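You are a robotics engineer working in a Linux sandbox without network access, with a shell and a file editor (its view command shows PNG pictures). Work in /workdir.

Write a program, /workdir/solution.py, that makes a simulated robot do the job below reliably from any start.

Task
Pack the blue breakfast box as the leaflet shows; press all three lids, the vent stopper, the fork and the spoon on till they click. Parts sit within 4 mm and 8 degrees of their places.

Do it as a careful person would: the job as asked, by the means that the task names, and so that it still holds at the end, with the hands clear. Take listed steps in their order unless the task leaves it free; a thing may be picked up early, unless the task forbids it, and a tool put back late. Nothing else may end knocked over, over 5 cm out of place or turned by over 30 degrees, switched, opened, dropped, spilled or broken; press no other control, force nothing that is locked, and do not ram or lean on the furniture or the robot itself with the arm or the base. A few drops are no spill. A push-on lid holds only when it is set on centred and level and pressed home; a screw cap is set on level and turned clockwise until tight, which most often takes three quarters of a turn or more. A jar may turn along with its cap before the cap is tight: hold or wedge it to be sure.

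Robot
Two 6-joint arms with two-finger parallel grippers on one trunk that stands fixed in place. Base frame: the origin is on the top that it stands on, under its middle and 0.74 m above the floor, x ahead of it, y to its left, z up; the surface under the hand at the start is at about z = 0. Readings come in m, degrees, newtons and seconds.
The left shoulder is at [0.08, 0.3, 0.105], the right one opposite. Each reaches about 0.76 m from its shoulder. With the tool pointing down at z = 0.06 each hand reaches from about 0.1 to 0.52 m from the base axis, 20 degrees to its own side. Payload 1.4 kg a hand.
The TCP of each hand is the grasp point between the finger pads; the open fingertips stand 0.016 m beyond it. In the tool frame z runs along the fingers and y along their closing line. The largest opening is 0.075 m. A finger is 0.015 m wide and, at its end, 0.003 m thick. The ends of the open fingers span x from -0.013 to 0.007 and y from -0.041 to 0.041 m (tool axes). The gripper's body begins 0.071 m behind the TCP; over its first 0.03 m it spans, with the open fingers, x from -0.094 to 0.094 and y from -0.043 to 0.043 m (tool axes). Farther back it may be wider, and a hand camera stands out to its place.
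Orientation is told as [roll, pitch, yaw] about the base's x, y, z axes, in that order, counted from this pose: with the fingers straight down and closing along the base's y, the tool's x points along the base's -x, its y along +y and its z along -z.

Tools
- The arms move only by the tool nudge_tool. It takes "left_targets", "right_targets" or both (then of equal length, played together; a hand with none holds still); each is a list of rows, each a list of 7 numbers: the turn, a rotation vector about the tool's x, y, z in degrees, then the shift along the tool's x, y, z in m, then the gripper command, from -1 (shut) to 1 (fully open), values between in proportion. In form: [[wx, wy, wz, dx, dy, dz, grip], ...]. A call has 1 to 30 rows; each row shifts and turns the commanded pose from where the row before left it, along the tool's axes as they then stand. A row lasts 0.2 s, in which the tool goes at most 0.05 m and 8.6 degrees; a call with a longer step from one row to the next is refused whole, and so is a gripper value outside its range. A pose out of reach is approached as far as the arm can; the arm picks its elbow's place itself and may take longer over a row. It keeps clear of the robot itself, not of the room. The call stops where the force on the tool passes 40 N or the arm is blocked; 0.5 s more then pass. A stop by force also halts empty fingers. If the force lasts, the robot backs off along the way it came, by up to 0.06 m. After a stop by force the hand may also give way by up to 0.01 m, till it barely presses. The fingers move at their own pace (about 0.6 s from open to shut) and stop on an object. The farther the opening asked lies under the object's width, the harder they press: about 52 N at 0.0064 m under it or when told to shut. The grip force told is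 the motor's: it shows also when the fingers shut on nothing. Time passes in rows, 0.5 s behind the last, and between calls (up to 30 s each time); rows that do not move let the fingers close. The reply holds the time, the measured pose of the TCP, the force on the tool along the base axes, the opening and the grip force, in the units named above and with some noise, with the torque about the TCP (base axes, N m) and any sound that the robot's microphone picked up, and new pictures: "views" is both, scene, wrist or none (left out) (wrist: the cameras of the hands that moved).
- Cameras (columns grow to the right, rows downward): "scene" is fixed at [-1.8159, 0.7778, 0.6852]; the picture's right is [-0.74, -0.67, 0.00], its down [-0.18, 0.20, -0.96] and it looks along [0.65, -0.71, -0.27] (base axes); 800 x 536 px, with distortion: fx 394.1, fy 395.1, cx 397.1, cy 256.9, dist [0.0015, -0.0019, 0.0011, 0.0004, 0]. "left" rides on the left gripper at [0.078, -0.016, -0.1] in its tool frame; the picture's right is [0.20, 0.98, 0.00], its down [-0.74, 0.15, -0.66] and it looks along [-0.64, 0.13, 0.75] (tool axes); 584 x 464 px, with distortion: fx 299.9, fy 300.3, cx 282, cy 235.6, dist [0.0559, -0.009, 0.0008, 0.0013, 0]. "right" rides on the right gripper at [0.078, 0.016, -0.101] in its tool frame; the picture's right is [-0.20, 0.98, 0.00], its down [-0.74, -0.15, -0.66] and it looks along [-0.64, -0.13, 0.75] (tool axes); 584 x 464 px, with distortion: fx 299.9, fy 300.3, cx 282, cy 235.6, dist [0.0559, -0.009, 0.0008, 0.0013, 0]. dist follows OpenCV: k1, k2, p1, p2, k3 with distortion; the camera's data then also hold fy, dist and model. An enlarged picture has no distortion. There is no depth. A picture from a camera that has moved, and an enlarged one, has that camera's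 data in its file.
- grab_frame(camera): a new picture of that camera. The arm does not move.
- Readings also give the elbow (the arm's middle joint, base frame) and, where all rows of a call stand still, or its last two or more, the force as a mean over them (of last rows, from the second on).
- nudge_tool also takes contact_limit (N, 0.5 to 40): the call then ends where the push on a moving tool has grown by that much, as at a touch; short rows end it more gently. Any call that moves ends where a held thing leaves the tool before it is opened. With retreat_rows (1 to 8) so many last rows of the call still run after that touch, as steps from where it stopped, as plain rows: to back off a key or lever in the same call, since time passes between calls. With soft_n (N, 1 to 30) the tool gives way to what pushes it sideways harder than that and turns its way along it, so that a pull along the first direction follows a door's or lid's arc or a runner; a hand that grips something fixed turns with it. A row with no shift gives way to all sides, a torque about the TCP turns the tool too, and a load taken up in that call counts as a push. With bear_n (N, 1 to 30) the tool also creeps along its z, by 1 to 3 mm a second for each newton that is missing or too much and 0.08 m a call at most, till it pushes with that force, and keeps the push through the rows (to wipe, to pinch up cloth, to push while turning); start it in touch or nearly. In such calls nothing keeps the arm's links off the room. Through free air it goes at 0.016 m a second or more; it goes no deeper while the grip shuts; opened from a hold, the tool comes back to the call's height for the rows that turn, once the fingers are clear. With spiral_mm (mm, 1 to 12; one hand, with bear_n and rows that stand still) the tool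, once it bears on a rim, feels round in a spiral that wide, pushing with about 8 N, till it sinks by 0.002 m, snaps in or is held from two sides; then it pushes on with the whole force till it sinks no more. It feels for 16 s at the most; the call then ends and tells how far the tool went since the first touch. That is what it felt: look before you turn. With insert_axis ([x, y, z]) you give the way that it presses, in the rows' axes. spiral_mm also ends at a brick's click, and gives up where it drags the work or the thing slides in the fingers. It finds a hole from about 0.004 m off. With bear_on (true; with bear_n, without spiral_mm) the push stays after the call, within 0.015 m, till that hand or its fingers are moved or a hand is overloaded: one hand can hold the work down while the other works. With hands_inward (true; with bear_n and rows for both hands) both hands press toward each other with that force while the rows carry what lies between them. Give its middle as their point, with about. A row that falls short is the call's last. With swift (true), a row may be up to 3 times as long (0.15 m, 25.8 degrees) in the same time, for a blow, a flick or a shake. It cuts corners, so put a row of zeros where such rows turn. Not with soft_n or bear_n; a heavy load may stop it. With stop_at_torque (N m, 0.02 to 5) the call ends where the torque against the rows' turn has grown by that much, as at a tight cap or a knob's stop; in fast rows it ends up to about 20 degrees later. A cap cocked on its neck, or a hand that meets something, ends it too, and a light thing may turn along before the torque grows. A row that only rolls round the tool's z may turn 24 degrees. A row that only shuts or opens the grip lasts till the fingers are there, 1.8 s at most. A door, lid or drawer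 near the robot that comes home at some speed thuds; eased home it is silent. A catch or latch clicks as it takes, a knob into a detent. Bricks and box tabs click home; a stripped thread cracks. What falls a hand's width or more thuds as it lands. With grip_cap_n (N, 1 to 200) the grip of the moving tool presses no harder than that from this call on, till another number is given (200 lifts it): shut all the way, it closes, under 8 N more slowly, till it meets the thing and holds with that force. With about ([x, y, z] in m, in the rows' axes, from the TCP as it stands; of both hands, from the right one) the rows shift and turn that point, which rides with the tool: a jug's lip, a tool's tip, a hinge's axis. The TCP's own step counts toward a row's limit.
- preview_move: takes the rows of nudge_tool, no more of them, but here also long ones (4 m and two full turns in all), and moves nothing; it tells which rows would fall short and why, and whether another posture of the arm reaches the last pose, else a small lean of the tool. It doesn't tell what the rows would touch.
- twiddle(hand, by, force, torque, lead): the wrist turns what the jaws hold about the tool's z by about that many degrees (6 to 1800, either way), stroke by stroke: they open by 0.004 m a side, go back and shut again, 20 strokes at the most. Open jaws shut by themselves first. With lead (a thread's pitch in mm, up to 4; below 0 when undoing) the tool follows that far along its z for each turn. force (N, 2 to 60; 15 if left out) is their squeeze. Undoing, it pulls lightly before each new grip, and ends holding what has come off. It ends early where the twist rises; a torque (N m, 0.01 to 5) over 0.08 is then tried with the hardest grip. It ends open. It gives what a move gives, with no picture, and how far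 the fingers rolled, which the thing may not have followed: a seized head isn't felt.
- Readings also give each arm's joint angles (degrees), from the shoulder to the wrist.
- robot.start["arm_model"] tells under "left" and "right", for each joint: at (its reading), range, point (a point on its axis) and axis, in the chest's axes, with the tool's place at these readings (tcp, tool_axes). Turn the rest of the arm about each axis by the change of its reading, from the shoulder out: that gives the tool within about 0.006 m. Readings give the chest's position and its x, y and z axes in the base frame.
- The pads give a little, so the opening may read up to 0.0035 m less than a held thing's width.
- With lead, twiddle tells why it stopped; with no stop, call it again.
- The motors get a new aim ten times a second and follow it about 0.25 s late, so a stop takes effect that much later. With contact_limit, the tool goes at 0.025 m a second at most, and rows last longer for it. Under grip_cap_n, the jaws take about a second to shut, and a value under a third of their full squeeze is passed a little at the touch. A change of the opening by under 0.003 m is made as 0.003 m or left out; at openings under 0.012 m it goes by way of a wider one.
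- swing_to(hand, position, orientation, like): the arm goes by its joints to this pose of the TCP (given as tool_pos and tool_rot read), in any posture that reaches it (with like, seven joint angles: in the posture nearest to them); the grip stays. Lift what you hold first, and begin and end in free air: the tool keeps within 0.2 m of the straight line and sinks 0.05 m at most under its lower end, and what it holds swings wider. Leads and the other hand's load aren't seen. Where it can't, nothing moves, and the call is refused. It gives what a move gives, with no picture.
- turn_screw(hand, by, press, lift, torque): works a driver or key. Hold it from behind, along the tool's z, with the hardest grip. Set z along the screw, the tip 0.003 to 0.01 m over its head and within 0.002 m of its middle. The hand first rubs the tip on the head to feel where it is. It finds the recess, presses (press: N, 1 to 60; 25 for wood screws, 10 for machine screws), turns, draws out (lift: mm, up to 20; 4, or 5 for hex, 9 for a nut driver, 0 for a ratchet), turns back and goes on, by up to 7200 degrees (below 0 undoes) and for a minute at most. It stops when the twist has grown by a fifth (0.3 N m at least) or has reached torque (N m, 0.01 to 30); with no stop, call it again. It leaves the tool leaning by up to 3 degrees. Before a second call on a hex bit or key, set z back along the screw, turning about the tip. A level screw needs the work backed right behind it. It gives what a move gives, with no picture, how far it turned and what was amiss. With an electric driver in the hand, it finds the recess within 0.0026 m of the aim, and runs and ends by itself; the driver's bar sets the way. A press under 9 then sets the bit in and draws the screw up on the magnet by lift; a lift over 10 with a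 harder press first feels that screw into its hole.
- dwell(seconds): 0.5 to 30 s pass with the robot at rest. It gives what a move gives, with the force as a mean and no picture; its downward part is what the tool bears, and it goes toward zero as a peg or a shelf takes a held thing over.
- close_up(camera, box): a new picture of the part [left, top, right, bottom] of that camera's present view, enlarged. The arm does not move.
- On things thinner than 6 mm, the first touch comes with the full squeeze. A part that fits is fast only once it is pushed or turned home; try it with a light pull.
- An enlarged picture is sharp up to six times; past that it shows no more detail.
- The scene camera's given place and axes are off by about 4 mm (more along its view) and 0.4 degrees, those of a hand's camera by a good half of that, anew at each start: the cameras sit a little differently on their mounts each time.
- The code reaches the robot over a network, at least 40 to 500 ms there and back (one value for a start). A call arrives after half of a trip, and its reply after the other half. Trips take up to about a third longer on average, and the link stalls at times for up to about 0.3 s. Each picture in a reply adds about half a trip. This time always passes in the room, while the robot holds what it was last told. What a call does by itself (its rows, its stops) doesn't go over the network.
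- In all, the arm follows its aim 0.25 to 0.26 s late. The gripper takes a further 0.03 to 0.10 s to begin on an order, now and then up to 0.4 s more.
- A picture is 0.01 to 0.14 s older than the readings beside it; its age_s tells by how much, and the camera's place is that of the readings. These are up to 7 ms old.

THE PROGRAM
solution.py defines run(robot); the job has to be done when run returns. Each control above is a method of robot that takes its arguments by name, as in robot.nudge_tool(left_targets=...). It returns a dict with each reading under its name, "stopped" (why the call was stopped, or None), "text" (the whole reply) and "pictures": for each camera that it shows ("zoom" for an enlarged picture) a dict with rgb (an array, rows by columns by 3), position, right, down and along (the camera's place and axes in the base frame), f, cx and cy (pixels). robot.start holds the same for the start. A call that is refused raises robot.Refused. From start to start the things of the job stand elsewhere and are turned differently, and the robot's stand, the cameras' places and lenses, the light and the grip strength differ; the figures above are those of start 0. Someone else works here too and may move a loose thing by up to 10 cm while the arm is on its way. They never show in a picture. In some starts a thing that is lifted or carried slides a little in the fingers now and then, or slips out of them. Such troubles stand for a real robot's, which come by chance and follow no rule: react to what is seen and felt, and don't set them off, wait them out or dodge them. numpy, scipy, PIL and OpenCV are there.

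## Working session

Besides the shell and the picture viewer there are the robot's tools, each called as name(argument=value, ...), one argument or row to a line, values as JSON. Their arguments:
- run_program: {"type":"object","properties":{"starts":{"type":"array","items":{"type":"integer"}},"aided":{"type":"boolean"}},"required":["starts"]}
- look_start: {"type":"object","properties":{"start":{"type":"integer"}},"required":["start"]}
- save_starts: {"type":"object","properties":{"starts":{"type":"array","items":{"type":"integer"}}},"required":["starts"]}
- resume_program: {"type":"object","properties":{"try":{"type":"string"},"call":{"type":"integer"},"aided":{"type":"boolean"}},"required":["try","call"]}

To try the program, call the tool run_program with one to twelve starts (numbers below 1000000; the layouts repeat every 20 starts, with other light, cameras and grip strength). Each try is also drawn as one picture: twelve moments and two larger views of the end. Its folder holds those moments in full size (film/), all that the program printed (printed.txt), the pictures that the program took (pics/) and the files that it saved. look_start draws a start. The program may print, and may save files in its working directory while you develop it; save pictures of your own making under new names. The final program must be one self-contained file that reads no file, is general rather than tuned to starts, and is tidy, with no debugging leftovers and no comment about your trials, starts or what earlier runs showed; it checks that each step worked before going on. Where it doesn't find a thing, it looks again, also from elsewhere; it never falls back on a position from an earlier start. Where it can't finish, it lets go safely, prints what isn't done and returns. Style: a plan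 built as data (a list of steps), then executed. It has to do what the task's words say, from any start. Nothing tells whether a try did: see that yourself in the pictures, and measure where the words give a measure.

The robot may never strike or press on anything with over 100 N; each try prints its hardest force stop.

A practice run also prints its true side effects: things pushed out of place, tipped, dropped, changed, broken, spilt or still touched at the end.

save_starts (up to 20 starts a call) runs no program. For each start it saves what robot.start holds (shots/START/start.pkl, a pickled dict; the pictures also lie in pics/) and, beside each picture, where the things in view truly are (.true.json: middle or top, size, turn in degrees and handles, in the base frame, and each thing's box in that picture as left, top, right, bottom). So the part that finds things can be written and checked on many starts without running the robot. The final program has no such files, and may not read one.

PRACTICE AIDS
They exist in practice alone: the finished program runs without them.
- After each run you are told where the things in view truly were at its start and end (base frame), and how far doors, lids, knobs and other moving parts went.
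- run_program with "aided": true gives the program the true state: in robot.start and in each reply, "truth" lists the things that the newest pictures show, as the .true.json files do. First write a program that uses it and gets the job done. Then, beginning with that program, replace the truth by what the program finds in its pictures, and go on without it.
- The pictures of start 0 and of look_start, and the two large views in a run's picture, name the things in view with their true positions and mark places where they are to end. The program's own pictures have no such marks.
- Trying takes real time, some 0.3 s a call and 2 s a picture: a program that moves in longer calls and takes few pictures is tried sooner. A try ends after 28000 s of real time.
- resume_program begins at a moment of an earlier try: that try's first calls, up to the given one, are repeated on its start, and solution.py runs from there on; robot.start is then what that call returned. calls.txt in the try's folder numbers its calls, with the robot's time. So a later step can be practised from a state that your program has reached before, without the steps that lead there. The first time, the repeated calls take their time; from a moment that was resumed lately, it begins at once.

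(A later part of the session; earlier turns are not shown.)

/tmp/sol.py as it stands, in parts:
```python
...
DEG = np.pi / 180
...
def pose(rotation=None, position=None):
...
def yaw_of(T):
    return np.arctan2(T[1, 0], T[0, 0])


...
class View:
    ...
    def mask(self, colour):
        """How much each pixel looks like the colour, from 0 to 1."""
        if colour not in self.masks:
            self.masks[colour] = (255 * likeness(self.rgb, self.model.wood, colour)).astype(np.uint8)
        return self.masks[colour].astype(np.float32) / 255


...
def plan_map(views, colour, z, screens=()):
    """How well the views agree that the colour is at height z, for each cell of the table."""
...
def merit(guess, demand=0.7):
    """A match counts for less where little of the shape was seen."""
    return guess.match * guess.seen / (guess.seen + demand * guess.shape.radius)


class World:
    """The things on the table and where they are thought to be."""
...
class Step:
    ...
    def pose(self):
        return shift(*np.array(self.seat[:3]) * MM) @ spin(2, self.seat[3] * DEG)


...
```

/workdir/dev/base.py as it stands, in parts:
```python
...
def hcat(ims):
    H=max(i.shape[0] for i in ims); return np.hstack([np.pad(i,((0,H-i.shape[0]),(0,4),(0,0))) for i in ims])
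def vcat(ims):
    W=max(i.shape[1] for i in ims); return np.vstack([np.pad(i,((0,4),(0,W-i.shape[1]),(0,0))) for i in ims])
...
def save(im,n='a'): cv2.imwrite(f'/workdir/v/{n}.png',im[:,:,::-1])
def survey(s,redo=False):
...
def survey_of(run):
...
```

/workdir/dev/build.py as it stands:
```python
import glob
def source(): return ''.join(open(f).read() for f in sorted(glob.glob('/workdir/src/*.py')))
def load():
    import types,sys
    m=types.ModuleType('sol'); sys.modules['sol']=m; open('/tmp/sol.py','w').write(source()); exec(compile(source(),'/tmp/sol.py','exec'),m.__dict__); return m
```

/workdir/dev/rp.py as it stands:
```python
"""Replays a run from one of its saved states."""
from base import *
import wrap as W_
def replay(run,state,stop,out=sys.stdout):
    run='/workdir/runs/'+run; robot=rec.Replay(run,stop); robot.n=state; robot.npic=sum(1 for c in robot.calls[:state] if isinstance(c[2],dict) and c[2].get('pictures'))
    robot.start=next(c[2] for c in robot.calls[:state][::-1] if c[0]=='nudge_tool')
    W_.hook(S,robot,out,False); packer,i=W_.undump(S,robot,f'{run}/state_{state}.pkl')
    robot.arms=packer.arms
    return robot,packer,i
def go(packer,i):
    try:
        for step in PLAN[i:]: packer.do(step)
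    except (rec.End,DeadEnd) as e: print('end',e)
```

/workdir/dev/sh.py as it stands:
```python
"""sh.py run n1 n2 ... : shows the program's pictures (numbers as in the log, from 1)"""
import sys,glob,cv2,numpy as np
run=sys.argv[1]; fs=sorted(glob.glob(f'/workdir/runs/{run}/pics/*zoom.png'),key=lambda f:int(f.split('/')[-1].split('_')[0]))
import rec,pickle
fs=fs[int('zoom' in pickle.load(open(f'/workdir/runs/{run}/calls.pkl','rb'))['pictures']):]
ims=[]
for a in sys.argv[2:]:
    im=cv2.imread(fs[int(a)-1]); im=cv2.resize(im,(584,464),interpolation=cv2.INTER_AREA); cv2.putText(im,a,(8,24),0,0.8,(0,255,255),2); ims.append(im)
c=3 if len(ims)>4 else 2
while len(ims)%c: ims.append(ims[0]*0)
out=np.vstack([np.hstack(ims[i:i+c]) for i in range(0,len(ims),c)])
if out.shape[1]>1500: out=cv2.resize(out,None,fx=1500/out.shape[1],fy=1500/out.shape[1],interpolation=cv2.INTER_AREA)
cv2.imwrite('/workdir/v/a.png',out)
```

run_program(
  starts=[106],
  aided=true,
)

```text
start 106: the program ran to its end; ended at 1092 s after 798 calls; force stops 0; side effects: none; picture: runs/064_start106/film.png
truly, at the start (base frame, m): blue breakfast box middle [0.286, 0.203, 0.028], turned -90.0 degrees; long divider middle [0.354, 0.378, 0.033], turned -90.0 degrees; short divider middle [0.209, 0.38, 0.033], turned 0.0 degrees; green dip pot middle [0.101, 0.532, 0.018], turned 6.0 degrees; red dip pot middle [0.184, 0.545, 0.028], turned -90.0 degrees; toasted sandwich middle [0.461, 0.559, 0.023], turned 127.0 degrees; toasted sandwich middle [0.358, 0.567, 0.026], turned -105.0 degrees; green pot lid middle [0.264, 0.46, 0.015], turned -90.0 degrees; red pot lid middle [0.397, 0.431, 0.015], turned -2.0 degrees; box lid middle [0.391, -0.117, 0.026], turned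 167.0 degrees; orange fork middle [0.172, -0.039, 0.023], turned -93.0 degrees; orange spoon middle [0.231, -0.042, 0.023], turned -93.0 degrees; napkin middle [0.276, -0.37, 0.024], its own corners [[0.283, -0.385, 0.001], [0.339, -0.451, 0.005], [0.352, -0.379, 0.031], [0.157, -0.283, 0.003]], 23% lying open; grey packing board middle [0.294, 0.485, 0.013], turned -90.0 degrees; black packing board middle [0.279, -0.091, 0.009], turned -93.0 degrees
truly, at the end (base frame, m): blue breakfast box middle [0.286, 0.203, 0.028], turned -90.0 degrees; long divider middle [0.286, 0.197, 0.028], turned 179.0 degrees; short divider middle [0.209, 0.38, 0.033], turned 0.0 degrees; green dip pot middle [0.101, 0.532, 0.018], turned 6.0 degrees; red dip pot middle [0.184, 0.545, 0.028], turned -90.0 degrees; toasted sandwich middle [0.461, 0.559, 0.023], turned 127.0 degrees; toasted sandwich middle [0.358, 0.567, 0.026], turned -105.0 degrees; green pot lid middle [0.264, 0.46, 0.015], turned -90.0 degrees; red pot lid middle [0.397, 0.431, 0.015], turned -2.0 degrees; box lid middle [0.391, -0.117, 0.026], turned 167.0 degrees; orange fork middle [0.172, -0.039, 0.023], turned -93.0 degrees; orange spoon middle [0.231, -0.042, 0.023], turned -93.0 degrees; grey packing board middle [0.294, 0.485, 0.013], turned -90.0 degrees; napkin middle [0.276, -0.37, 0.024], its own corners [[0.283, -0.385, 0.001], [0.339, -0.451, 0.005], [0.352, -0.379, 0.031], [0.157, -0.283, 0.003]], 23% lying open
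Stopped, as the long divider does not go into its place. Not done: long divider, short divider, red pot, green pot, red pot lid, green pot lid, first sandwich, second sandwich, box lid, stopper, fork, spoon
```

```bash
cd /workdir; ./lg runs/064_start106 2>/dev/null | head -5; sed -n 1,140p runs/064_start106/log.txt | grep -v '^   \.' | cut -c1-200 | head -90
```

```text
#34/16 search leaflet [571.8 193.6   0.9] 1.65 m0.68 s3980
#34/16 search box [301.  203.6  -0.6] 0.0139 m1.00 s1062
#34/16 search one board [312.  483.7  -4.5] 0.887 m0.75 s2987
#34/16 search other board [292.  -90.2  -0.2] 0.102 m0.95 s4631
#34/16 search box lid [ 403.5 -117.2    9.9] 0.0233 m0.89 s4404
#34/16 search fork [184.8 -38.   18.3] 0.00351 m0.49 s1343
#34/16 search spoon [244.7 -41.1  18.2] 0.00323 m0.89 s1445
#34/16 search long divider [334.1 378.9   7.1] 0.587 m0.58 s510
#34/16 search short divider [419.8 378.2   9.7] 0.00219 m0.42 s429
#34/16 search first sandwich [378.9 566.3   0.4] 0.00626 m0.90 s709
#34/16 search second sandwich [478.4 555.2   0.4] 10.9 m0.85 s563
#34/16 search green pot [120.3 531.3  -0. ] 0.00218 m0.90 s273
#34/16 search green pot lid [282.7 459.6   5.8] 1.54 m0.93 s1094
#34/16 search stopper [109.8  23.6   0. ] 0.000858 m0.36 s513
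#34/16 search red pot [203.2 546.5   0.2] 0.00444 m1.00 s397
#34/16 search red pot lid [414.2 428.5   9.4] 0.00262 m0.97 s809
#34/16 STEP long divider
#34/16 carry long divider ('left', 1.0, '', 1, 0)
#38/17 sight long divider [-0.0 0.0 0.2 -0.1 -1.3 0.0] m0.66 s233
#40/18 sight long divider [-0.0 0.0 -0.1 -0.3 -0.1 -0.0] m0.56 s248
#42/18 down -0.447 [0.1 0.1 -0.3 -0.0 0.0 0.4]
#49/19 sight box [-0.2 -0.0 -0.1 0.3 -1.0 -1.2] m1.00 s374
#50/20 watcher box [-0.1 -0.2 -0.1 -1.3 -0.2 -1.0] m0.98 s141
#50/20 held long divider [0.2 -1.2 -0.0 -2.0 0.9 0.4] m0.38 s434
#50/20 slid? [0.2 -1.2 -0.0 -2.0 0.9 0.4] m0.38 s434
#50/20 sight box [-0.1 -0.0 -0.1 -0.0 0.1 -0.2] m1.00 s518
#50/20 at est(21.5 -1.4 95.6 0.0) true(19.0 37.0 94.0 2 t0)
#53/21 sight box [-0.0 -0.0 0.1 0.1 0.5 -0.1] m1.00 s350
#54/22 watcher box [0.0 -0.2 0.0 -1.3 0.3 -0.9] m0.86 s127
#54/22 held long divider [0.2 0.6 -0.3 -1.2 0.7 -0.6] m0.30 s505
#54/22 slid? [0.2 0.6 -0.3 -1.2 0.7 -0.6] m0.30 s505
#54/22 sight box [-0.1 -0.0 -0.1 -0.1 0.0 0.1] m0.97 s481
#54/22 at est(22.8 0.4 84.7 0.0) true(20.0 38.0 83.0 2 t0)
#60/23 sight box [0.1 -0.1 -0.1 0.2 -0.2 -0.3] m1.00 s355
#61/24 watcher box [-0.2 -0.3 -0.0 -1.4 -0.0 -1.6] m0.91 s210
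#61/24 held long divider [0.0 -1.0 -0.0 -0.1 0.1 0.1] m0.23 s497
#61/24 sight box [-0.1 -0.0 -0.1 -0.1 0.1 0.1] m0.97 s569
#61/24 at est(22.6 -1.3 79.4 -0.0) true(19.0 38.0 78.0 2 t3)
#61/24 down 1.5 52.6 52.5
#63/25 sight box [0.0 0.0 0.1 -0.2 0.5 0.1] m1.00 s361
#64/26 watcher box [-0.0 -0.2 -0.2 -1.5 0.4 -1.3] m0.93 s133
#64/26 held long divider [0.3 -3.8 -0.4 1.0 0.7 0.4] m0.40 s512
#64/26 slid? [0.3 -3.8 -0.4 1.0 0.7 0.4] m0.40 s512
#64/26 sight box [-0.0 0.0 -0.0 -0.0 0.0 0.1] m0.96 s505
#64/26 at est(23.1 1.7 90.3 0.3) true(20.0 40.0 91.0 2 t3)
#67/27 sight box [-0.0 0.1 0.0 -0.7 -0.2 -0.0] m1.00 s378
#68/28 watcher box [0.0 -0.2 -0.0 -2.4 0.3 -0.9] m0.87 s127
#68/28 held long divider [0.1 1.0 -0.4 -1.4 0.2 -0.4] m0.31 s507
#68/28 slid? [0.1 1.0 -0.4 -1.4 0.2 -0.4] m0.31 s507
#68/28 sight box [-0.0 0.1 -0.0 -0.0 -0.0 0.1] m0.98 s509
#68/28 at est(22.2 0.2 84.4 -0.1) true(20.0 39.0 82.0 2 t1)
#74/29 sight box [0.0 -0.0 -0.0 0.7 -0.9 -0.7] m1.00 s382
#75/30 watcher box [-0.3 -0.2 -0.2 -1.7 -0.8 -2.1] m0.89 s210
#75/30 held long divider [0.0 -0.4 -0.0 -0.2 -0.0 0.2] m0.16 s510
#75/30 sight box [-0.1 -0.1 -0.1 -0.1 0.1 0.1] m0.97 s594
#75/30 at est(22.1 -2.0 79.9 0.0) true(20.0 38.0 78.0 1 t4)
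#75/30 down 2.24 53.1 52.9
#77/31 sight box [0.1 0.0 0.0 -1.0 0.7 0.5] m1.00 s383
#78/32 watcher box [0.0 -0.2 -0.1 -2.9 0.3 -1.1] m0.89 s133
#78/32 held long divider [0.4 -1.9 -0.4 0.3 0.4 1.5] m0.37 s513
#78/32 slid? [0.4 -1.9 -0.4 0.3 0.4 1.5] m0.37 s513
#78/32 sight box [-0.1 0.0 -0.0 -0.1 0.0 0.2] m0.99 s518
#78/32 at est(23.6 1.1 91.3 0.0) true(21.0 41.0 89.0 1 t4)
#81/33 sight box [0.1 -0.1 0.0 0.5 -0.1 -0.1] m1.00 s381
#82/34 watcher box [-0.0 -0.2 -0.2 -2.4 0.1 -1.1] m0.91 s125
#82/34 held long divider [0.4 -1.8 -0.3 0.1 0.4 1.9] m0.25 s515
#82/34 slid? [0.4 -1.8 -0.3 0.1 0.4 1.9] m0.25 s515
#82/34 sight box [0.0 -0.0 0.0 -0.0 -0.0 0.1] m0.97 s600
#82/34 at est(23.0 -0.1 85.4 0.0) true(21.0 40.0 84.0 1 t4)
#88/35 sight box [-0.0 0.0 -0.0 0.5 -0.4 -0.8] m1.00 s365
#89/36 watcher box [-0.3 -0.1 -0.2 -2.1 -0.5 -2.3] m0.89 s214
#89/36 held long divider [0.0 -0.2 -0.0 -0.2 -0.0 0.2] m0.18 s508
#89/36 sight box [-0.1 -0.0 -0.1 -0.1 0.1 0.1] m0.98 s582
#89/36 at est(21.7 -1.1 79.5 -0.5) true(20.0 39.0 78.0 1 t4)
#89/36 down 1.49 52.7 52.6
#90/36 carry long divider None
#90/36 carry long divider ('left', 0.8, '', 4, 4)
#95/37 sight box [0.1 0.0 0.1 -0.5 0.4 0.3] m1.00 s376
#96/38 watcher box [0.2 0.1 -0.5 0.4 -2.0 -1.6] m0.92 s157
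#96/38 held long divider [0.4 -4.0 -0.3 -0.4 0.5 0.8] m0.33 s498
#96/38 slid? [0.4 -4.0 -0.3 -0.4 0.5 0.8] m0.33 s498
#96/38 sight box [-0.0 0.0 -0.0 -0.0 0.0 0.1] m1.00 s525
#96/38 at est(22.7 0.8 91.3 -0.6) true(21.0 41.0 89.0 1 t4)
#99/39 sight box [0.0 0.0 0.3 0.5 0.1 -0.0] m1.00 s372
```

```bash
cd /workdir; cat src/d_tint.py src/e_view.py; cat dev/base.py; cat dev/t4.py | head -60
```

```text
# ------------------------------------------------------------------- colours

GREYS = ('dark', 'grey', 'pale', 'white')


def is_wood(rgb):
    red, green, blue = np.moveaxis(rgb.astype(np.float32) + 1, -1, 0)
    return (red > 1.2 * blue) & (red < 2.6 * blue) & (green > 0.55 * red) & (green < 0.92 * red) & (red > 50)


def likeness(rgb, wood, colour):
    """How much each pixel looks like the colour, judged against the wood in the same camera."""
    r, g, b = np.moveaxis(np.log((cv2.GaussianBlur(rgb, (0, 0), 0.7) + np.float32(4)) / np.float32(wood + 4)), -1, 0)
    red, yellow, light = r - g, g - b, g
    warm, hue = red + yellow, yellow - red
    grey = ramp(warm, -0.12, -0.25) * ramp(warm, -1.05, -0.9)
    orange = ramp(red - 0.35 * yellow, 0.08, 0.15) * ramp(red, 0.08, 0.18)
    return {
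        'wood': lambda: is_wood(rgb),
        'dark': lambda: ramp(light, -0.2, -0.8),
        'grey': lambda: grey * ramp(hue, 0.45, 0.3),
        'pale': lambda: grey * ramp(light - np.minimum(warm + 0.5, 0) * 2, -0.55, -0.2),
        'white': lambda: grey * ramp(light, -0.1, 0.2),
        'ridge': lambda: grey * ramp(light - cv2.morphologyEx(light, cv2.MORPH_OPEN, np.ones((11, 11))), 0.05, 0.3),
        'warm': lambda: ramp(warm, -0.3, -0.1) * ramp(light, -1.6, -1.2),
        'blue': lambda: ramp(warm, -0.55, -0.8),
        'green': lambda: ramp(hue, 0.3, 0.55) * ramp(red, -0.08, -0.18),
        'red': lambda: ramp(hue, -0.3, -0.55),
        'orange': lambda: orange * ramp(hue, -0.38, -0.22),
        'toast': lambda: ramp(hue, 0.04, 0.09) * ramp(yellow, -0.06, 0) * ramp(red, -0.28, -0.18) * (1 - orange),
    }[colour]()


# ------------------------------------------------------------------ pictures

class View:
    """An undistorted picture from a hand camera."""

    def __init__(self, model, q, opening, picture):
        self.model, self.q, self.opening = model, q, opening
        self.rgb = cv2.GaussianBlur(picture['rgb'], (0, 0), 0.6)
        self.f, self.centre = picture['f'], np.array([picture['cx'], picture['cy']])
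        self.size = np.array(self.rgb.shape[1::-1])
        self.masks, self.load, self.calibrated = {}, [], False
        self.place(model.tool(self.q) @ model.mount)

    def place(self, camera):
        self.camera, self.eye = camera, camera[:3, 3]
        self.tool = camera @ inverse(self.model.mount)

    def pixels(self, points):
        local = (points - self.eye) @ self.camera[:3, :3]
        return local[..., :2] / np.maximum(local[..., 2:], 1e-3) * self.f + self.centre

    def rays(self, pixels):
        """The ways to these pixels, in the camera's axes."""
        return np.c_[(pixels - self.centre) / self.f, np.ones(len(pixels))]

    def sample(self, image, points):
        """An image's values at a table of points."""
        return cv2.remap(image, self.pixels(points).astype(np.float32), None, cv2.INTER_LINEAR,
                         borderMode=cv2.BORDER_REPLICATE)

    def shows(self, points, screens, margin=1.5 * MM):
        """Which points are in the picture and clear of the screens, given as (shape, pose)."""
        pixels = self.pixels(points)
        shown = ((pixels > 4) & (pixels < self.size - 5)).all(1)
        for shape, T in screens:
            local = inverse(T)
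            shown[shown] = ~shape.hides(apply(local, self.eye)[0], apply(local, points[shown]), margin)
        return shown

    def hand(self):
        return hand_shapes(self.tool, self.opening) + self.load

    def mask(self, colour):
        """How much each pixel looks like the colour, from 0 to 1."""
        if colour not in self.masks:
            self.masks[colour] = (255 * likeness(self.rgb, self.model.wood, colour)).astype(np.uint8)
        return self.masks[colour].astype(np.float32) / 255


@dataclass
class Guess:
    """A shape's pose, with its doubt about and along the axes of a frame."""
    shape: Shape
    colour: str
    pose: np.ndarray
    doubt: np.ndarray
    frame: np.ndarray = None
    seen: float = 0.0
    match: float = 0.0
    covariance: np.ndarray = None

    @property
    def middle(self):
        return apply(self.pose, self.shape.middle)[0]

    def covers(self, point):
        return self.shape.distance(apply(inverse(self.pose), point))[0] < 10 * MM


def doubt(lean, yaw, side, height):
    """A doubt from its values in degrees and mm."""
    return np.array([lean * DEG, lean * DEG, yaw * DEG, side * MM, side * MM, height * MM])


def trace(view, guess, screens, reach):
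    """Looks for the guess's edges within reach.

    Gives the edge points on the shape, the planes through the eye on which they
    were found, the weight and precision of each, and whether its colour is right.
    """
    shape, T = guess.shape, guess.pose
    index, outward, outer = shape.edges(apply(inverse(T), view.eye)[0], 5 / view.f)
    coarse = reach > 3 * MM
    keep = view.shows(apply(T, shape.points[index]), screens) & (outer | (not coarse))
    if keep.sum() < 3:
        return None
    index, outward, outer = index[keep], outward[keep] @ T[:3, :3].T, outer[keep]
    points, along = apply(T, shape.points[index]), shape.tangents[index] @ T[:3, :3].T
    ray = points - view.eye
    pixel = norm(ray) / view.f
    span = np.maximum(reach, 4.5 * pixel)
    steps = np.linspace(-1, 1, 29)
    lines = points[:, None] + (span[:, None] * steps)[..., None] * outward[:, None]
    colours = sum(view.sample(view.rgb, lines + side * along[:, None]).astype(np.float32)
                  for side in (-0.7 * MM, 0, 0.7 * MM)) / 3
    like = view.sample(view.mask(guess.colour), lines)
    change = gaussian_filter1d(colours, 1.4, axis=1, order=1) / (colours.mean((1, 2), keepdims=True) + 30)
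    if guess.colour not in GREYS:
        change[outer] -= 0.8 * change[outer].mean(2, keepdims=True)
    edge = norm(change)
    drop = np.maximum(-gaussian_filter1d(like, 2.0, axis=1, order=1) * 5, 0)
    signal = drop if coarse else edge
    score = signal if coarse else signal * np.where(outer[:, None], 20 + 40 * drop, 20 - 15 * drop)
    peak = (signal >= np.roll(signal, 1, 1)) & (signal > np.roll(signal, -1, 1)) & (np.abs(steps) < 0.9)
    best = (peak * score * np.exp(-1.5 * steps ** 2)).argmax(1).clip(1, len(steps) - 2)
    before, top, after = (signal[np.arange(len(best)), best + i] for i in (-1, 0, 1))
    offset = steps[best] + (after - before) / np.maximum(2 * top - before - after, 1e-6) / 28
    planes = unit(outward - (offset.clip(-1, 1) * span / (ray * ray).sum(1))[:, None] * ray)
    lengths = shape.lengths[index] * norm(np.cross(along, unit(ray)))
    found = ramp(score[np.arange(len(best)), best], 0.1, 0.5) * peak.any(1)
    precision = np.hypot(0.3 * reach, 0.6 * pixel)
    right = np.where(outer, like[:, 6:12].max(1), np.nan)
    return shape.points[index], planes @ view.camera[:3, :3], lengths, found, precision, right


def fit(views, guesses, screens=(), reach=10 * MM, loose=(), hand=True):
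    """Moves the guesses, and the loose views, until the edges lie on those seen.

    Each has seven unknowns: its turn, its shift and how much larger its outline looks than it is.
    """
    frames = [shift(*g.middle) if g.frame is None else g.frame for g in guesses]
    frames += [frames[0]] * len(loose)
    doubts = np.c_[[g.doubt for g in guesses] + [doubt(0.6, 0.6, 6, 4)] * len(loose), [0.25 * MM] * len(frames)].ravel()
    homes = [g.pose for g in guesses] + [v.camera for v in loose]
    errors = np.zeros((len(frames), 7))
    reaches = [r for r in reach * 0.6 ** np.arange(9) if r > 1.2 * MM] + [1.2 * MM, 1 * MM]
    for reach in reaches:
        traces = []
        for view, (i, guess) in product(views, enumerate(guesses)):
            others = [(g.shape, g.pose) for g in guesses if g is not guess] + (view.hand() if hand else [])
            traces.append((view, i, trace(view, guess, others + list(screens), reach)))
        for _ in range(3):
            normal, pull = np.diag(doubts ** -2), -errors.ravel() / doubts ** 2
            tally = np.zeros((len(guesses), 4))
            for view, i, (local, planes, lengths, found, precision, right) in (t for t in traces if t[2]):
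                points, planes, outer = apply(guesses[i].pose, local), planes @ view.camera[:3, :3].T, np.isfinite(right)
                miss = (planes * (points - view.eye)).sum(1) + outer * errors[i, 6]
                slope = np.zeros((len(points), len(frames), 7))
                slope[:, i, 6] = outer
                for k, sign in [(i, 1)] + [(len(guesses) + n, -1) for n, v in enumerate(loose) if v is view]:
                    axes, origin = frames[k][:3, :3], frames[k][:3, 3] + frames[k][:3, :3] @ errors[k, 3:6]
                    slope[:, k, :6] = sign * np.c_[np.cross(points - origin, planes) @ axes, planes @ axes]
                slope = slope.reshape(len(points), -1)
                weight = found * lengths / (8 * MM) / (precision ** 2 + miss ** 2)
                normal += slope.T @ (weight[:, None] * slope)
                pull -= slope.T @ (weight * miss)
                tally[i] += [lengths.sum(), lengths @ (found * (np.abs(miss) < 2 * precision)), lengths @ outer, np.nansum(lengths * right)]
            for k, step in enumerate(np.linalg.solve(normal, pull).reshape(-1, 7)):
                errors[k] = np.r_[rotvec(turn(step[:3]) @ turn(errors[k, :3])), errors[k, 3:] + step[3:]]
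                moved = frames[k] @ untwist(errors[k, :6]) @ inverse(frames[k]) @ homes[k]
                if k < len(guesses):
                    guesses[k].pose = moved
                else:
                    loose[k - len(guesses)].place(moved)
    for i, (guess, (seen, found, outer, right)) in enumerate(zip(guesses, tally)):
        guess.seen, guess.match = seen, found / (seen + 1e-9) * (right + 1e-9) / (outer + 1e-9)
        guess.covariance = np.linalg.inv(normal)[7 * i:7 * i + 6, 7 * i:7 * i + 6]
import os; os.environ['OMP_NUM_THREADS']=os.environ['OPENBLAS_NUM_THREADS']='1'
import sys,pickle,time,glob,json
import numpy as np,cv2
cv2.setNumThreads(1)
import build,rec; S=build.load()
from sol import *
np.set_printoptions(precision=2,suppress=True,linewidth=200)
SURV=(0,1,2,3,4,5,6,8,9,10,13,15); HANDS=('left','right'); U6=np.r_[[DEG]*3,[MM]*3]
def hcat(ims):
    H=max(i.shape[0] for i in ims); return np.hstack([np.pad(i,((0,H-i.shape[0]),(0,4),(0,0))) for i in ims])
def vcat(ims):
    W=max(i.shape[1] for i in ims); return np.vstack([np.pad(i,((0,4),(0,W-i.shape[1]),(0,0))) for i in ims])
def grid(ims,n): return vcat([hcat(ims[i:i+n]) for i in range(0,len(ims),n)])
def save(im,n='a'): cv2.imwrite(f'/workdir/v/{n}.png',im[:,:,::-1])
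def survey(s,redo=False):
    run=f'/workdir/runs/008_start{s}'; st,calls=rec.load(run); M={h:Model(st,h) for h in HANDS}
    V=[View(M[k['camera']],M[k['camera']].chain.solve(read_pose(p[2],k['camera'])),0.075,rec.withrgb(r)['pictures']['zoom']) for p,(n,k,r) in zip(calls,calls[1:]) if n=='close_up']
    if redo or not os.path.exists(run+'/cal.pkl'):
        t=time.time(); cnt=calibrate([V[:8],V[8:]]); print(s,cnt,'%.1fs'%(time.time()-t))
        pickle.dump(([(m.errors,m.wood) for m in M.values()],[v.camera for v in V]),open(run+'/cal.pkl','wb'))
    E,C=pickle.load(open(run+'/cal.pkl','rb'))
    for m,(e,w) in zip(M.values(),E): m.set(e); m.wood=w
    for v,c in zip(V,C): v.place(c)
    return M,V
def truth(s):
    out={}
    for f in glob.glob(f'/workdir/shots/{s}/pics/*.true.json'):
        for t in json.load(open(f))['things']: out[(t['name'],tuple(t['centre']))]=t
    return list(out.values())
def draw(view,items,k=1,crop=None,screens=()):
    im=view.rgb; x0=y0=0
    if crop is not None:
        p=view.pixels(crop); x0,y0=np.clip(p.min(0)-8,0,view.size-10).astype(int); x1,y1=np.clip(p.max(0)+8,10,view.size).astype(int); im=im[y0:max(y1,y0+9),x0:max(x1,x0+9)]
        if k>20: k=k/max(im.shape[:2])
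    im=cv2.resize(im,None,fx=k,fy=k,interpolation=cv2.INTER_CUBIC)
    for sh,T in items:
        i,o,outer=sh.edges(apply(inverse(T),view.eye)[0]); P=apply(T,sh.points[i]); ok=view.shows(P,list(screens))
        for p,u in zip((view.pixels(P[ok])-[x0,y0]+0.5)*k-0.5,outer[ok]): cv2.circle(im,(int(p[0]*8),int(p[1]*8)),7,(0,255,255) if u else (255,0,255),-1,cv2.LINE_AA,3)
    return im
def survey_of(run):
    run='/workdir/runs/'+run; st,calls=rec.load(run); M={h:Model(st,h) for h in HANDS}; calls=calls[:34]
    V=[View(M[k['camera']],M[k['camera']].chain.solve(read_pose(p[2],k['camera'])),0.075,rec.withrgb(r)['pictures']['zoom']) for p,(n,k,r) in zip(calls,calls[1:]) if n=='close_up'][:16]
    if not os.path.exists(run+'/cal.pkl'):
        calibrate([V[:8],V[8:]]); pickle.dump(([(m.errors,m.wood) for m in M.values()],[v.camera for v in V]),open(run+'/cal.pkl','wb'))
    E,C=pickle.load(open(run+'/cal.pkl','rb'))
    for m,(e,w) in zip(M.values(),E): m.set(e); m.wood=w
    for v,c in zip(V,C): v.place(c); v.calibrated=True
    W=World(THINGS); W.fixtures=[(POLE,M['left'].foot)]+[(FOOT,m.foot@shift(*m.chain.base[:2])) for m in M.values()]
    return W,V
"""Plans all carries of the 20 layouts from the truth."""
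from base import *
NM={'blue breakfast box':'box','green dip pot':'green pot','red dip pot':'red pot','orange vent stopper':'stopper','orange fork':'fork','orange spoon':'spoon','black packing board':'one board','grey packing board':'other board'}
def world_of(s):
    st=pickle.load(open(f'/workdir/shots/{s}/start.pkl','rb'))
    class R: start=st
    arms=[Arm(R,h) for h in HANDS]; W=World(THINGS); n=0
    for a in arms: e=a.model.errors.copy(); e[6:12]=0; a.model.set(e)
    for t in truth(s):
        name=NM.get(t['name'],t['name'])
        if name=='toasted sandwich': name=('first sandwich','second sandwich')[n%2]; n+=1
        if name not in W.things: continue
        th=W[name]; yaw=t['yaw']*DEG+(np.pi/2 if name in('short divider','leaflet') else 0)
        if name=='leaflet': yaw=wrap(yaw,np.pi)
        R_=spin(2,yaw)@(spin(1,np.pi/2) if t['tilt']>60 else np.eye(4))
        th.pose=shift(*t['centre'])@R_@shift(*-th.kind.shape.middle)
        if 'board' in name: th.pose[2,3]=0
    W.fixtures=[(POLE,np.eye(4))]+[(FOOT,shift(*a.model.chain.base[:2])) for a in arms]+[(sh,t.pose@T) for t in W.things.values() if t.pose is not None for sh,T in t.kind.stands]
    x,y=np.meshgrid(np.arange(CELLS[0])*CELL+CORNER[0],np.arange(CELLS[1])*CELL+CORNER[1]); W.bare=((x>0.05)&(x<0.55)&(abs(y)<0.55)).astype(np.uint8)
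    return W,arms
if __name__=='__main__':
  for s in map(int,sys.argv[1:]):
    W,arms=world_of(s); out=[]
    for st in PLAN:
        th,par=W[st.part],W[st.into]
        if th.pose is None: out.append('?'); th.pose=par.pose@st.pose; continue
        t=time.time(); o=''
        for k in range(4):
            c=Planner(W,arms,th,alike(th.kind,par.pose@st.pose),(st.clear+15)*MM).choose(lambda a,T:True)
            if not c: o+='NONE'; break
            o+='%s%.1f'%(c.arm.hand[0],c.cost)+('(%d>%d)'%tuple(np.arccos(-(T@c.hold)[2,2])/DEG+.5 for T in (c.start,c.seat)) if th.kind.rest_of(th.pose) else ''); th.pose=c.seat
            if not c.relay: break
        out.append(o+('[%ds]'%(time.time()-t) if time.time()-t>5 else '')); th.pose=par.pose@st.pose
    print(s,*out,flush=True)
```

```bash
cd /workdir; ./py sh.py 064_start106 1 2 3 5 6 7
```

```text
(no output)
```

View /workdir/v/a.png

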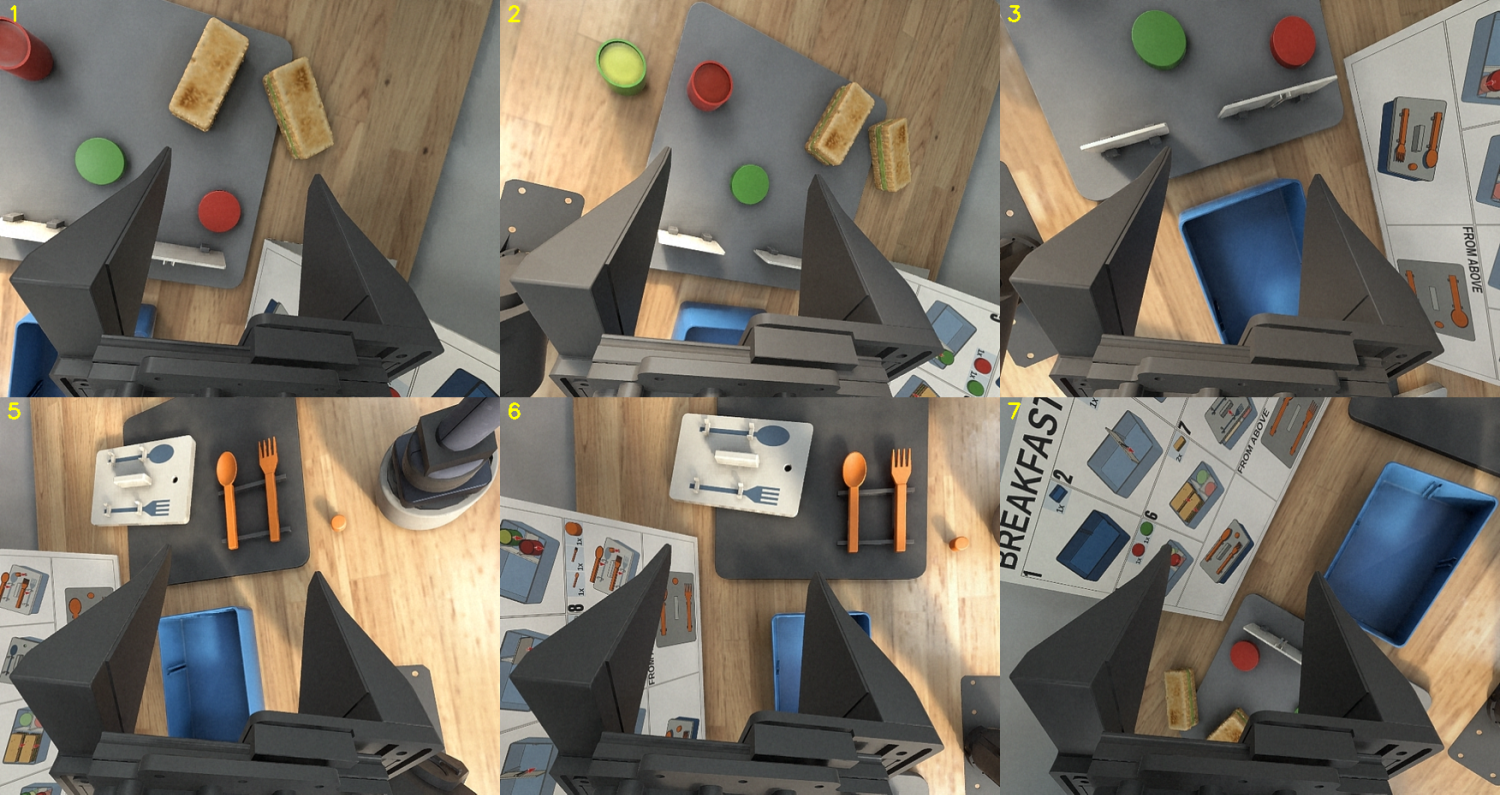

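```bash
cd /workdir; cat src/f_calib.py; ./py - <<'EOF'
from base import *
W,V=survey_of('064_start106')
cand=S.World.candidates
def c(self,thing,views,lost):
    r=cand(self,thing,views,lost)
    if 'divider' in thing.name:
        for g in r: print(thing.name,g.pose[:3,3]*1000,round(yaw_of(g.pose)/DEG),'m%.2f s%.0f merit %.2f'%(g.match,g.seen*1000,merit(g,4)))
    return r
S.World.candidates=c
W.survey(V)
for n in ('long divider','short divider','one board','box'): print(n,W[n].pose[:3,3]*1000)
votes=plan_map(V,'ridge',0.055)*W.table
ims=[np.dstack([(plan_map(V,'ridge',z)*W.table*255).clip(0,255).astype(np.uint8)]*3)[300:450,60:200] for z in (0.045,0.05,0.055)]
im=hcat([cv2.resize(i,None,fx=3,fy=3,interpolation=cv2.INTER_NEAREST) for i in ims])
m=hcat([np.dstack([(V[i].mask('ridge')*255).astype(np.uint8)]*3) for i in (0,2)])
save(vcat([im,m]))
EOF
```

```text
# --------------------------------------------------------------- calibration

def grain(view):
    """Features of the wood: their places on the table, their rays and their descriptors."""
    size, step = 720, 1 * MM
    corner = view.eye[:2] + 0.12 * view.camera[:2, 2] - size * step / 2
    to_rays = inverse(view.camera)[:3] @ [[step, 0, corner[0]], [0, step, corner[1]], [0, 0, 0], [0, 0, 1]]
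    to_pixels = np.array([[view.f, 0, view.centre[0]], [0, view.f, view.centre[1]], [0, 0, 1]]) @ to_rays
    wood = cv2.erode(is_wood(cv2.GaussianBlur(view.rgb, (0, 0), 2)).astype(np.float32), np.ones((5, 5)))
    grey, wood = (cv2.warpPerspective(image, to_pixels, (size, size), flags=cv2.INTER_CUBIC | cv2.WARP_INVERSE_MAP)
                  for image in (np.log(view.rgb.sum(2, dtype=np.float32) + 10), wood))
    rows, columns = np.ogrid[:size, :size]
    wood = ((wood > 0.9) & (to_rays[2, 0] * columns + to_rays[2, 1] * rows + to_rays[2, 2] > 0.05)).astype(np.float32)
    grey -= cv2.GaussianBlur(grey * wood, (0, 0), 8) / (cv2.GaussianBlur(wood, (0, 0), 8) + 1e-4)
    keys, descriptors = cv2.SIFT_create(1200, contrastThreshold=0.01, edgeThreshold=14).detectAndCompute(
        np.clip(128 + 700 * grey * wood, 0, 255).astype(np.uint8), cv2.erode(wood, np.ones((7, 7))).astype(np.uint8))
    spots = np.array([k.pt for k in keys]).reshape(-1, 2)
    rays = np.c_[spots, np.ones(len(spots))] @ to_rays.T
    return spots * step + corner, rays / rays[:, 2:], descriptors


def common_grain(views):
    """Spots of the table seen twice: the numbers of the two views and the two rays."""
    features, matcher, pairs = [grain(view) for view in views], cv2.BFMatcher(), []
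    for (i, first), (j, second) in combinations(enumerate(features), 2):
        near = cdist(first[0], second[0]) < 0.08
        if near.sum() < 100:
            continue
        best = matcher.knnMatch(first[2], second[2], k=2, mask=near.astype(np.uint8))
        both = np.array([(m[0].queryIdx, m[0].trainIdx) for m in best
                         if len(m) == 2 and m[0].distance < 0.8 * m[1].distance])
        if len(both) >= 16:
            agree = cv2.findHomography(first[0][both[:, 0]], second[0][both[:, 1]], cv2.RANSAC, 1.2 * MM)[1]
            both = both[agree.ravel() > 0]
        if len(both) >= 16:
            pairs += [(i, j, first[1][a], second[1][b]) for a, b in both[::1 + len(both) // 40]]
    return [np.array(column) for column in zip(*pairs)]


def mount_by_fingers(views):
    """The mount's error as the open fingertips show it, and the root of its weight."""
    view = copy(views[0])
    view.rgb, view.masks = np.mean([v.rgb for v in views], axis=0).astype(np.uint8), {}
    tips = Guess(FINGERTIPS, 'dark', view.tool, Model.DOUBT[12:18], view.camera)
    fit([view], [tips], reach=7 * MM, hand=False)
    mount = inverse(tips.pose) @ view.camera
    weight = np.linalg.inv(tips.covariance) - np.diag(tips.doubt ** -2 * 0.999)
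    return twist(inverse(view.model.told_mount) @ mount), np.linalg.cholesky(weight).T * (tips.match > 0.3)


def calibrate(sets):
    """Fits each arm's model to its set of views, so that all agree on the table's grain."""
    views, models = sum(sets, []), [own[0].model for own in sets]
    for model, own in zip(models, sets):
        colours = np.vstack([v.rgb[::4, ::4].reshape(-1, 3) for v in own])
        model.wood = np.median(colours[is_wood(colours)], axis=0)
    fingers = [mount_by_fingers(own) for own in sets]
    first, second, first_rays, second_rays = common_grain(views) or [np.zeros(0, int)] * 2 + [np.zeros((0, 3))] * 2
    count = len(models) * len(Model.USUAL)

    def cameras(x):
        for model, errors in zip(models, x[:count].reshape(len(models), -1)):
            model.set(Model.USUAL + Model.DOUBT * errors)
        T = np.concatenate([m.tool(np.array([v.q for v in own])) @ m.mount for m, own in zip(models, sets)])
        own = x[count:].reshape(-1, 6) * doubt(0.08, 0.1, 0.4, 0.4)
        T[:, :3, :3] = Rotation.from_rotvec(own[:, :3]).as_matrix() @ T[:, :3, :3]
        T[:, :3, 3] += own[:, 3:]
        return T

    def misses(x):
        T = cameras(x)
        ways = np.einsum('nij,nj->ni', T[first, :3, :3], first_rays)
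        spots = T[first, :3, 3] - ways * T[first, 2, 3:] / ways[:, 2:]
        seen = np.einsum('nji,nj->ni', T[second, :3, :3], spots - T[second, :3, 3])
        miss = (seen / seen[:, 2:] - second_rays)[:, :2].ravel() / 0.0015
        mounts = [root @ (m.errors[12:18] - mount) for m, (mount, root) in zip(models, fingers)]
        return np.concatenate([miss / (1 + miss ** 2 / 4) ** 0.33, x, *mounts])

    x = least_squares(misses, np.zeros(count + 6 * len(views)), max_nfev=30, ftol=1e-4).x
    for view, camera in zip(views, cameras(x)):
        view.place(camera)
        view.calibrated = True
long divider [371.2  378.42   7.5 ] -91 m0.86 s689 merit 0.63
long divider [407.84 378.04   7.52] -91 m0.47 s770 merit 0.35
long divider [334.57 378.98   7.41] 89 m0.58 s616 merit 0.41
short divider [387.39 378.23   7.5 ] -91 m0.66 s538 merit 0.50
short divider [348.54 378.77   7.55] -91 m0.78 s450 merit 0.57
short divider [317.88 380.51   9.73] 85 m0.39 s367 merit 0.27
short divider [419.44 377.95   8.02] -91 m0.42 s517 merit 0.31
long divider [334.13 378.85   7.1 ]
short divider [419.82 378.15   9.72]
one board [312.02 483.66  -4.51]
box [300.96 203.64  -0.59]
```

View /workdir/v/a.png

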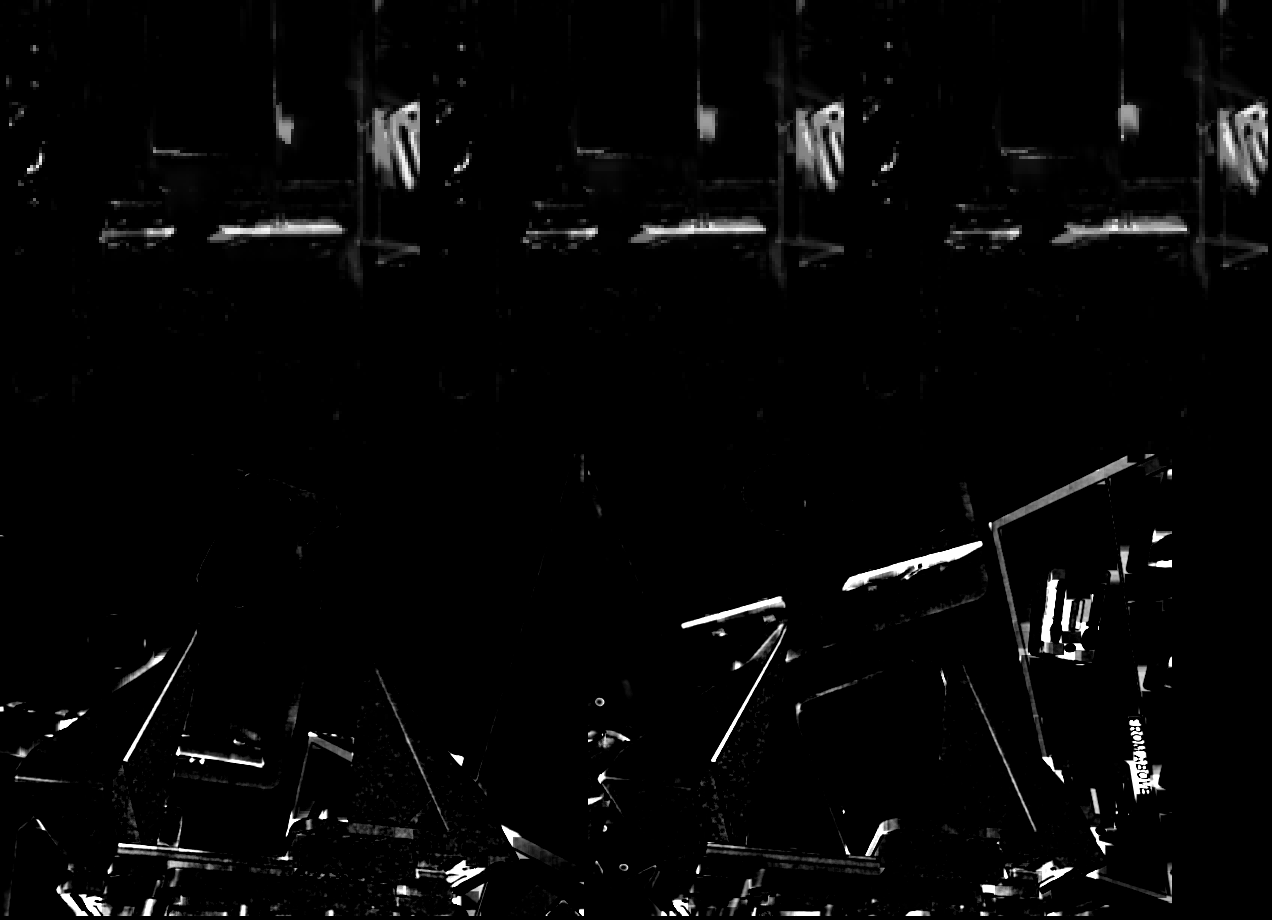

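```bash
cd /workdir; head -40 dev/t6.py; echo ------; head -30 dev/t7.py; echo -----; head -20 dev/t8.py; ls -d runs/*/calls.pkl | wc -l; ls runs/*/cal.pkl | wc -l; du -sh runs; df -h /workdir | tail -1
```

```text
"""Surveys of recorded runs against the truth."""
from base import *
from wrap import NAMES
def truths(run):
    st,calls=rec.load('/workdir/runs/'+run); T=[]
    for n,k,x in calls[:34]:
        if isinstance(x,dict):
            for t in x.get('truth') or []:
                if all(t['name']!=u['name'] or norm(np.subtract(t['centre'],u['centre']))>0.01 for u in T): T.append(t)
    return T
if __name__=='__main__':
  for run in sys.argv[1:]:
    W,V=survey_of(run); TT=truths(run); M={}; J={}; t0=time.time()
    S.note=lambda w,n,p,l,g: M.__setitem__(n,g)
    c0=S.World.candidates
    def cand(s,t,views,lost):
        g=c0(s,t,views,lost); J[t.name]=g; return g
    S.World.candidates=cand; W.survey(V); S.World.candidates=c0; out=[]
    for t in list(W.things.values())[3:]:
        nm=''.join(w[0] for w in t.name.split())+t.name[-1]
        if t.pose is None: out.append(nm+':NONE'); continue
        c=[u for u in TT if u['name'].endswith(NAMES.get(t.name,t.name))]; u=min(c,key=lambda u:norm(u['centre']-t.middle)) if c else None
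        junk=max([merit(g,4) for g in J.get(t.name,[]) if all(norm(x['centre']-g.middle)>0.04 for x in TT if 'napkin' not in x['name'])]+[0])
        bad='' if u and norm(u['centre']-t.middle)<0.025 and abs(u.get('tilt',0)-lean_of(t.pose)/DEG)<8 else '!!t%s/%d'%(u and u.get('tilt'),lean_of(t.pose)/DEG)
        out.append('%s:%d%s%s'%(nm,merit(M[t.name],4)*100,'j%d'%(junk*100) if junk>0.2 else '',bad))
    print(run[4:],*out,'%ds'%(time.time()-t0),flush=True)
------
from rp import *
def views_of(run,statefile,pics):
    run='/workdir/runs/'+run; st,calls=rec.load(run); robot=rec.Replay(run)
    packer,i=W_.undump(S,robot,f'{run}/{statefile}'); out=[]; n=0; last={}
    for name,k,r in calls:
        if name=='nudge_tool' and isinstance(r,dict): last=r
        if name=='close_up':
            n+=1
            if n in pics:
                a=[a for a in packer.arms if a.hand==k['camera']][0]; a.reply=last
                out.append(View(a.model,a.q,a.reading('width'),rec.withrgb(r)['pictures']['zoom']))
    return packer,out
if __name__=='__main__':
    S.note=lambda *w:print(*[('m%.2f s%.0f'%(x.match,x.seen*1000) if isinstance(x,Guess) else x) for x in w])
    packer,V=views_of('021_start1','state_0.pkl',(1,2,3)); W=packer.world; t=W['green pot']
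    g=W.orient(t,V); print(g.pose)
    ims=[draw(v,[(POT,g.pose)],480,apply(g.pose@shift(*POT.middle),(POT.corners-POT.middle)*1.4)) for v in V]
    g2=Guess(POT,'green',g.pose,doubt(8,10,20,6)); fit(V,[g2],[],8*MM,V[1:]); print(g2.match,g2.pose)
    ims+=[draw(v,[(POT,g2.pose)],480,apply(g.pose@shift(*POT.middle),(POT.corners-POT.middle)*1.4)) for v in V]
    save(grid(ims,3))
-----
from rp import *
robot,packer,i=replay('028_start26',262,None,open('/tmp/x.log','w'))
W=packer.world; t=W['second sandwich']; step=PLAN[i]
c=Planner(W,packer.arms,t,alike(t.kind,W['box'].pose@step.pose),0.066).choose(lambda a,T:True)
print(c and (c.cost,c.relay,c.width,(c.start@c.hold)[:3,2],c.seat[:3,3]))
t=W['first sandwich']; seat=W['box'].pose@PLAN[6].pose
for second in (0,1):
  if second: W['second sandwich'].pose=W['box'].pose@step.pose
  for dx,dy in [(0,-2),(0,-3),(-3,-3),(0,-4),(0,-5),(0,-7),(0,3),(0,5),(5,0),(-5,0)]:
    t.pose=seat@shift(dx*MM,dy*MM)
    c=Planner(W,packer.arms,t,alike(t.kind,seat),HOVER).choose(lambda a,T:True)
    print(second,dx,dy,c and (round(c.cost,1),round(c.width*1000),(inverse(seat)@c.start@c.hold)[:3,2]))
92
39
26G	runs
/dev/vda        252G   28G   54G  34% /
```

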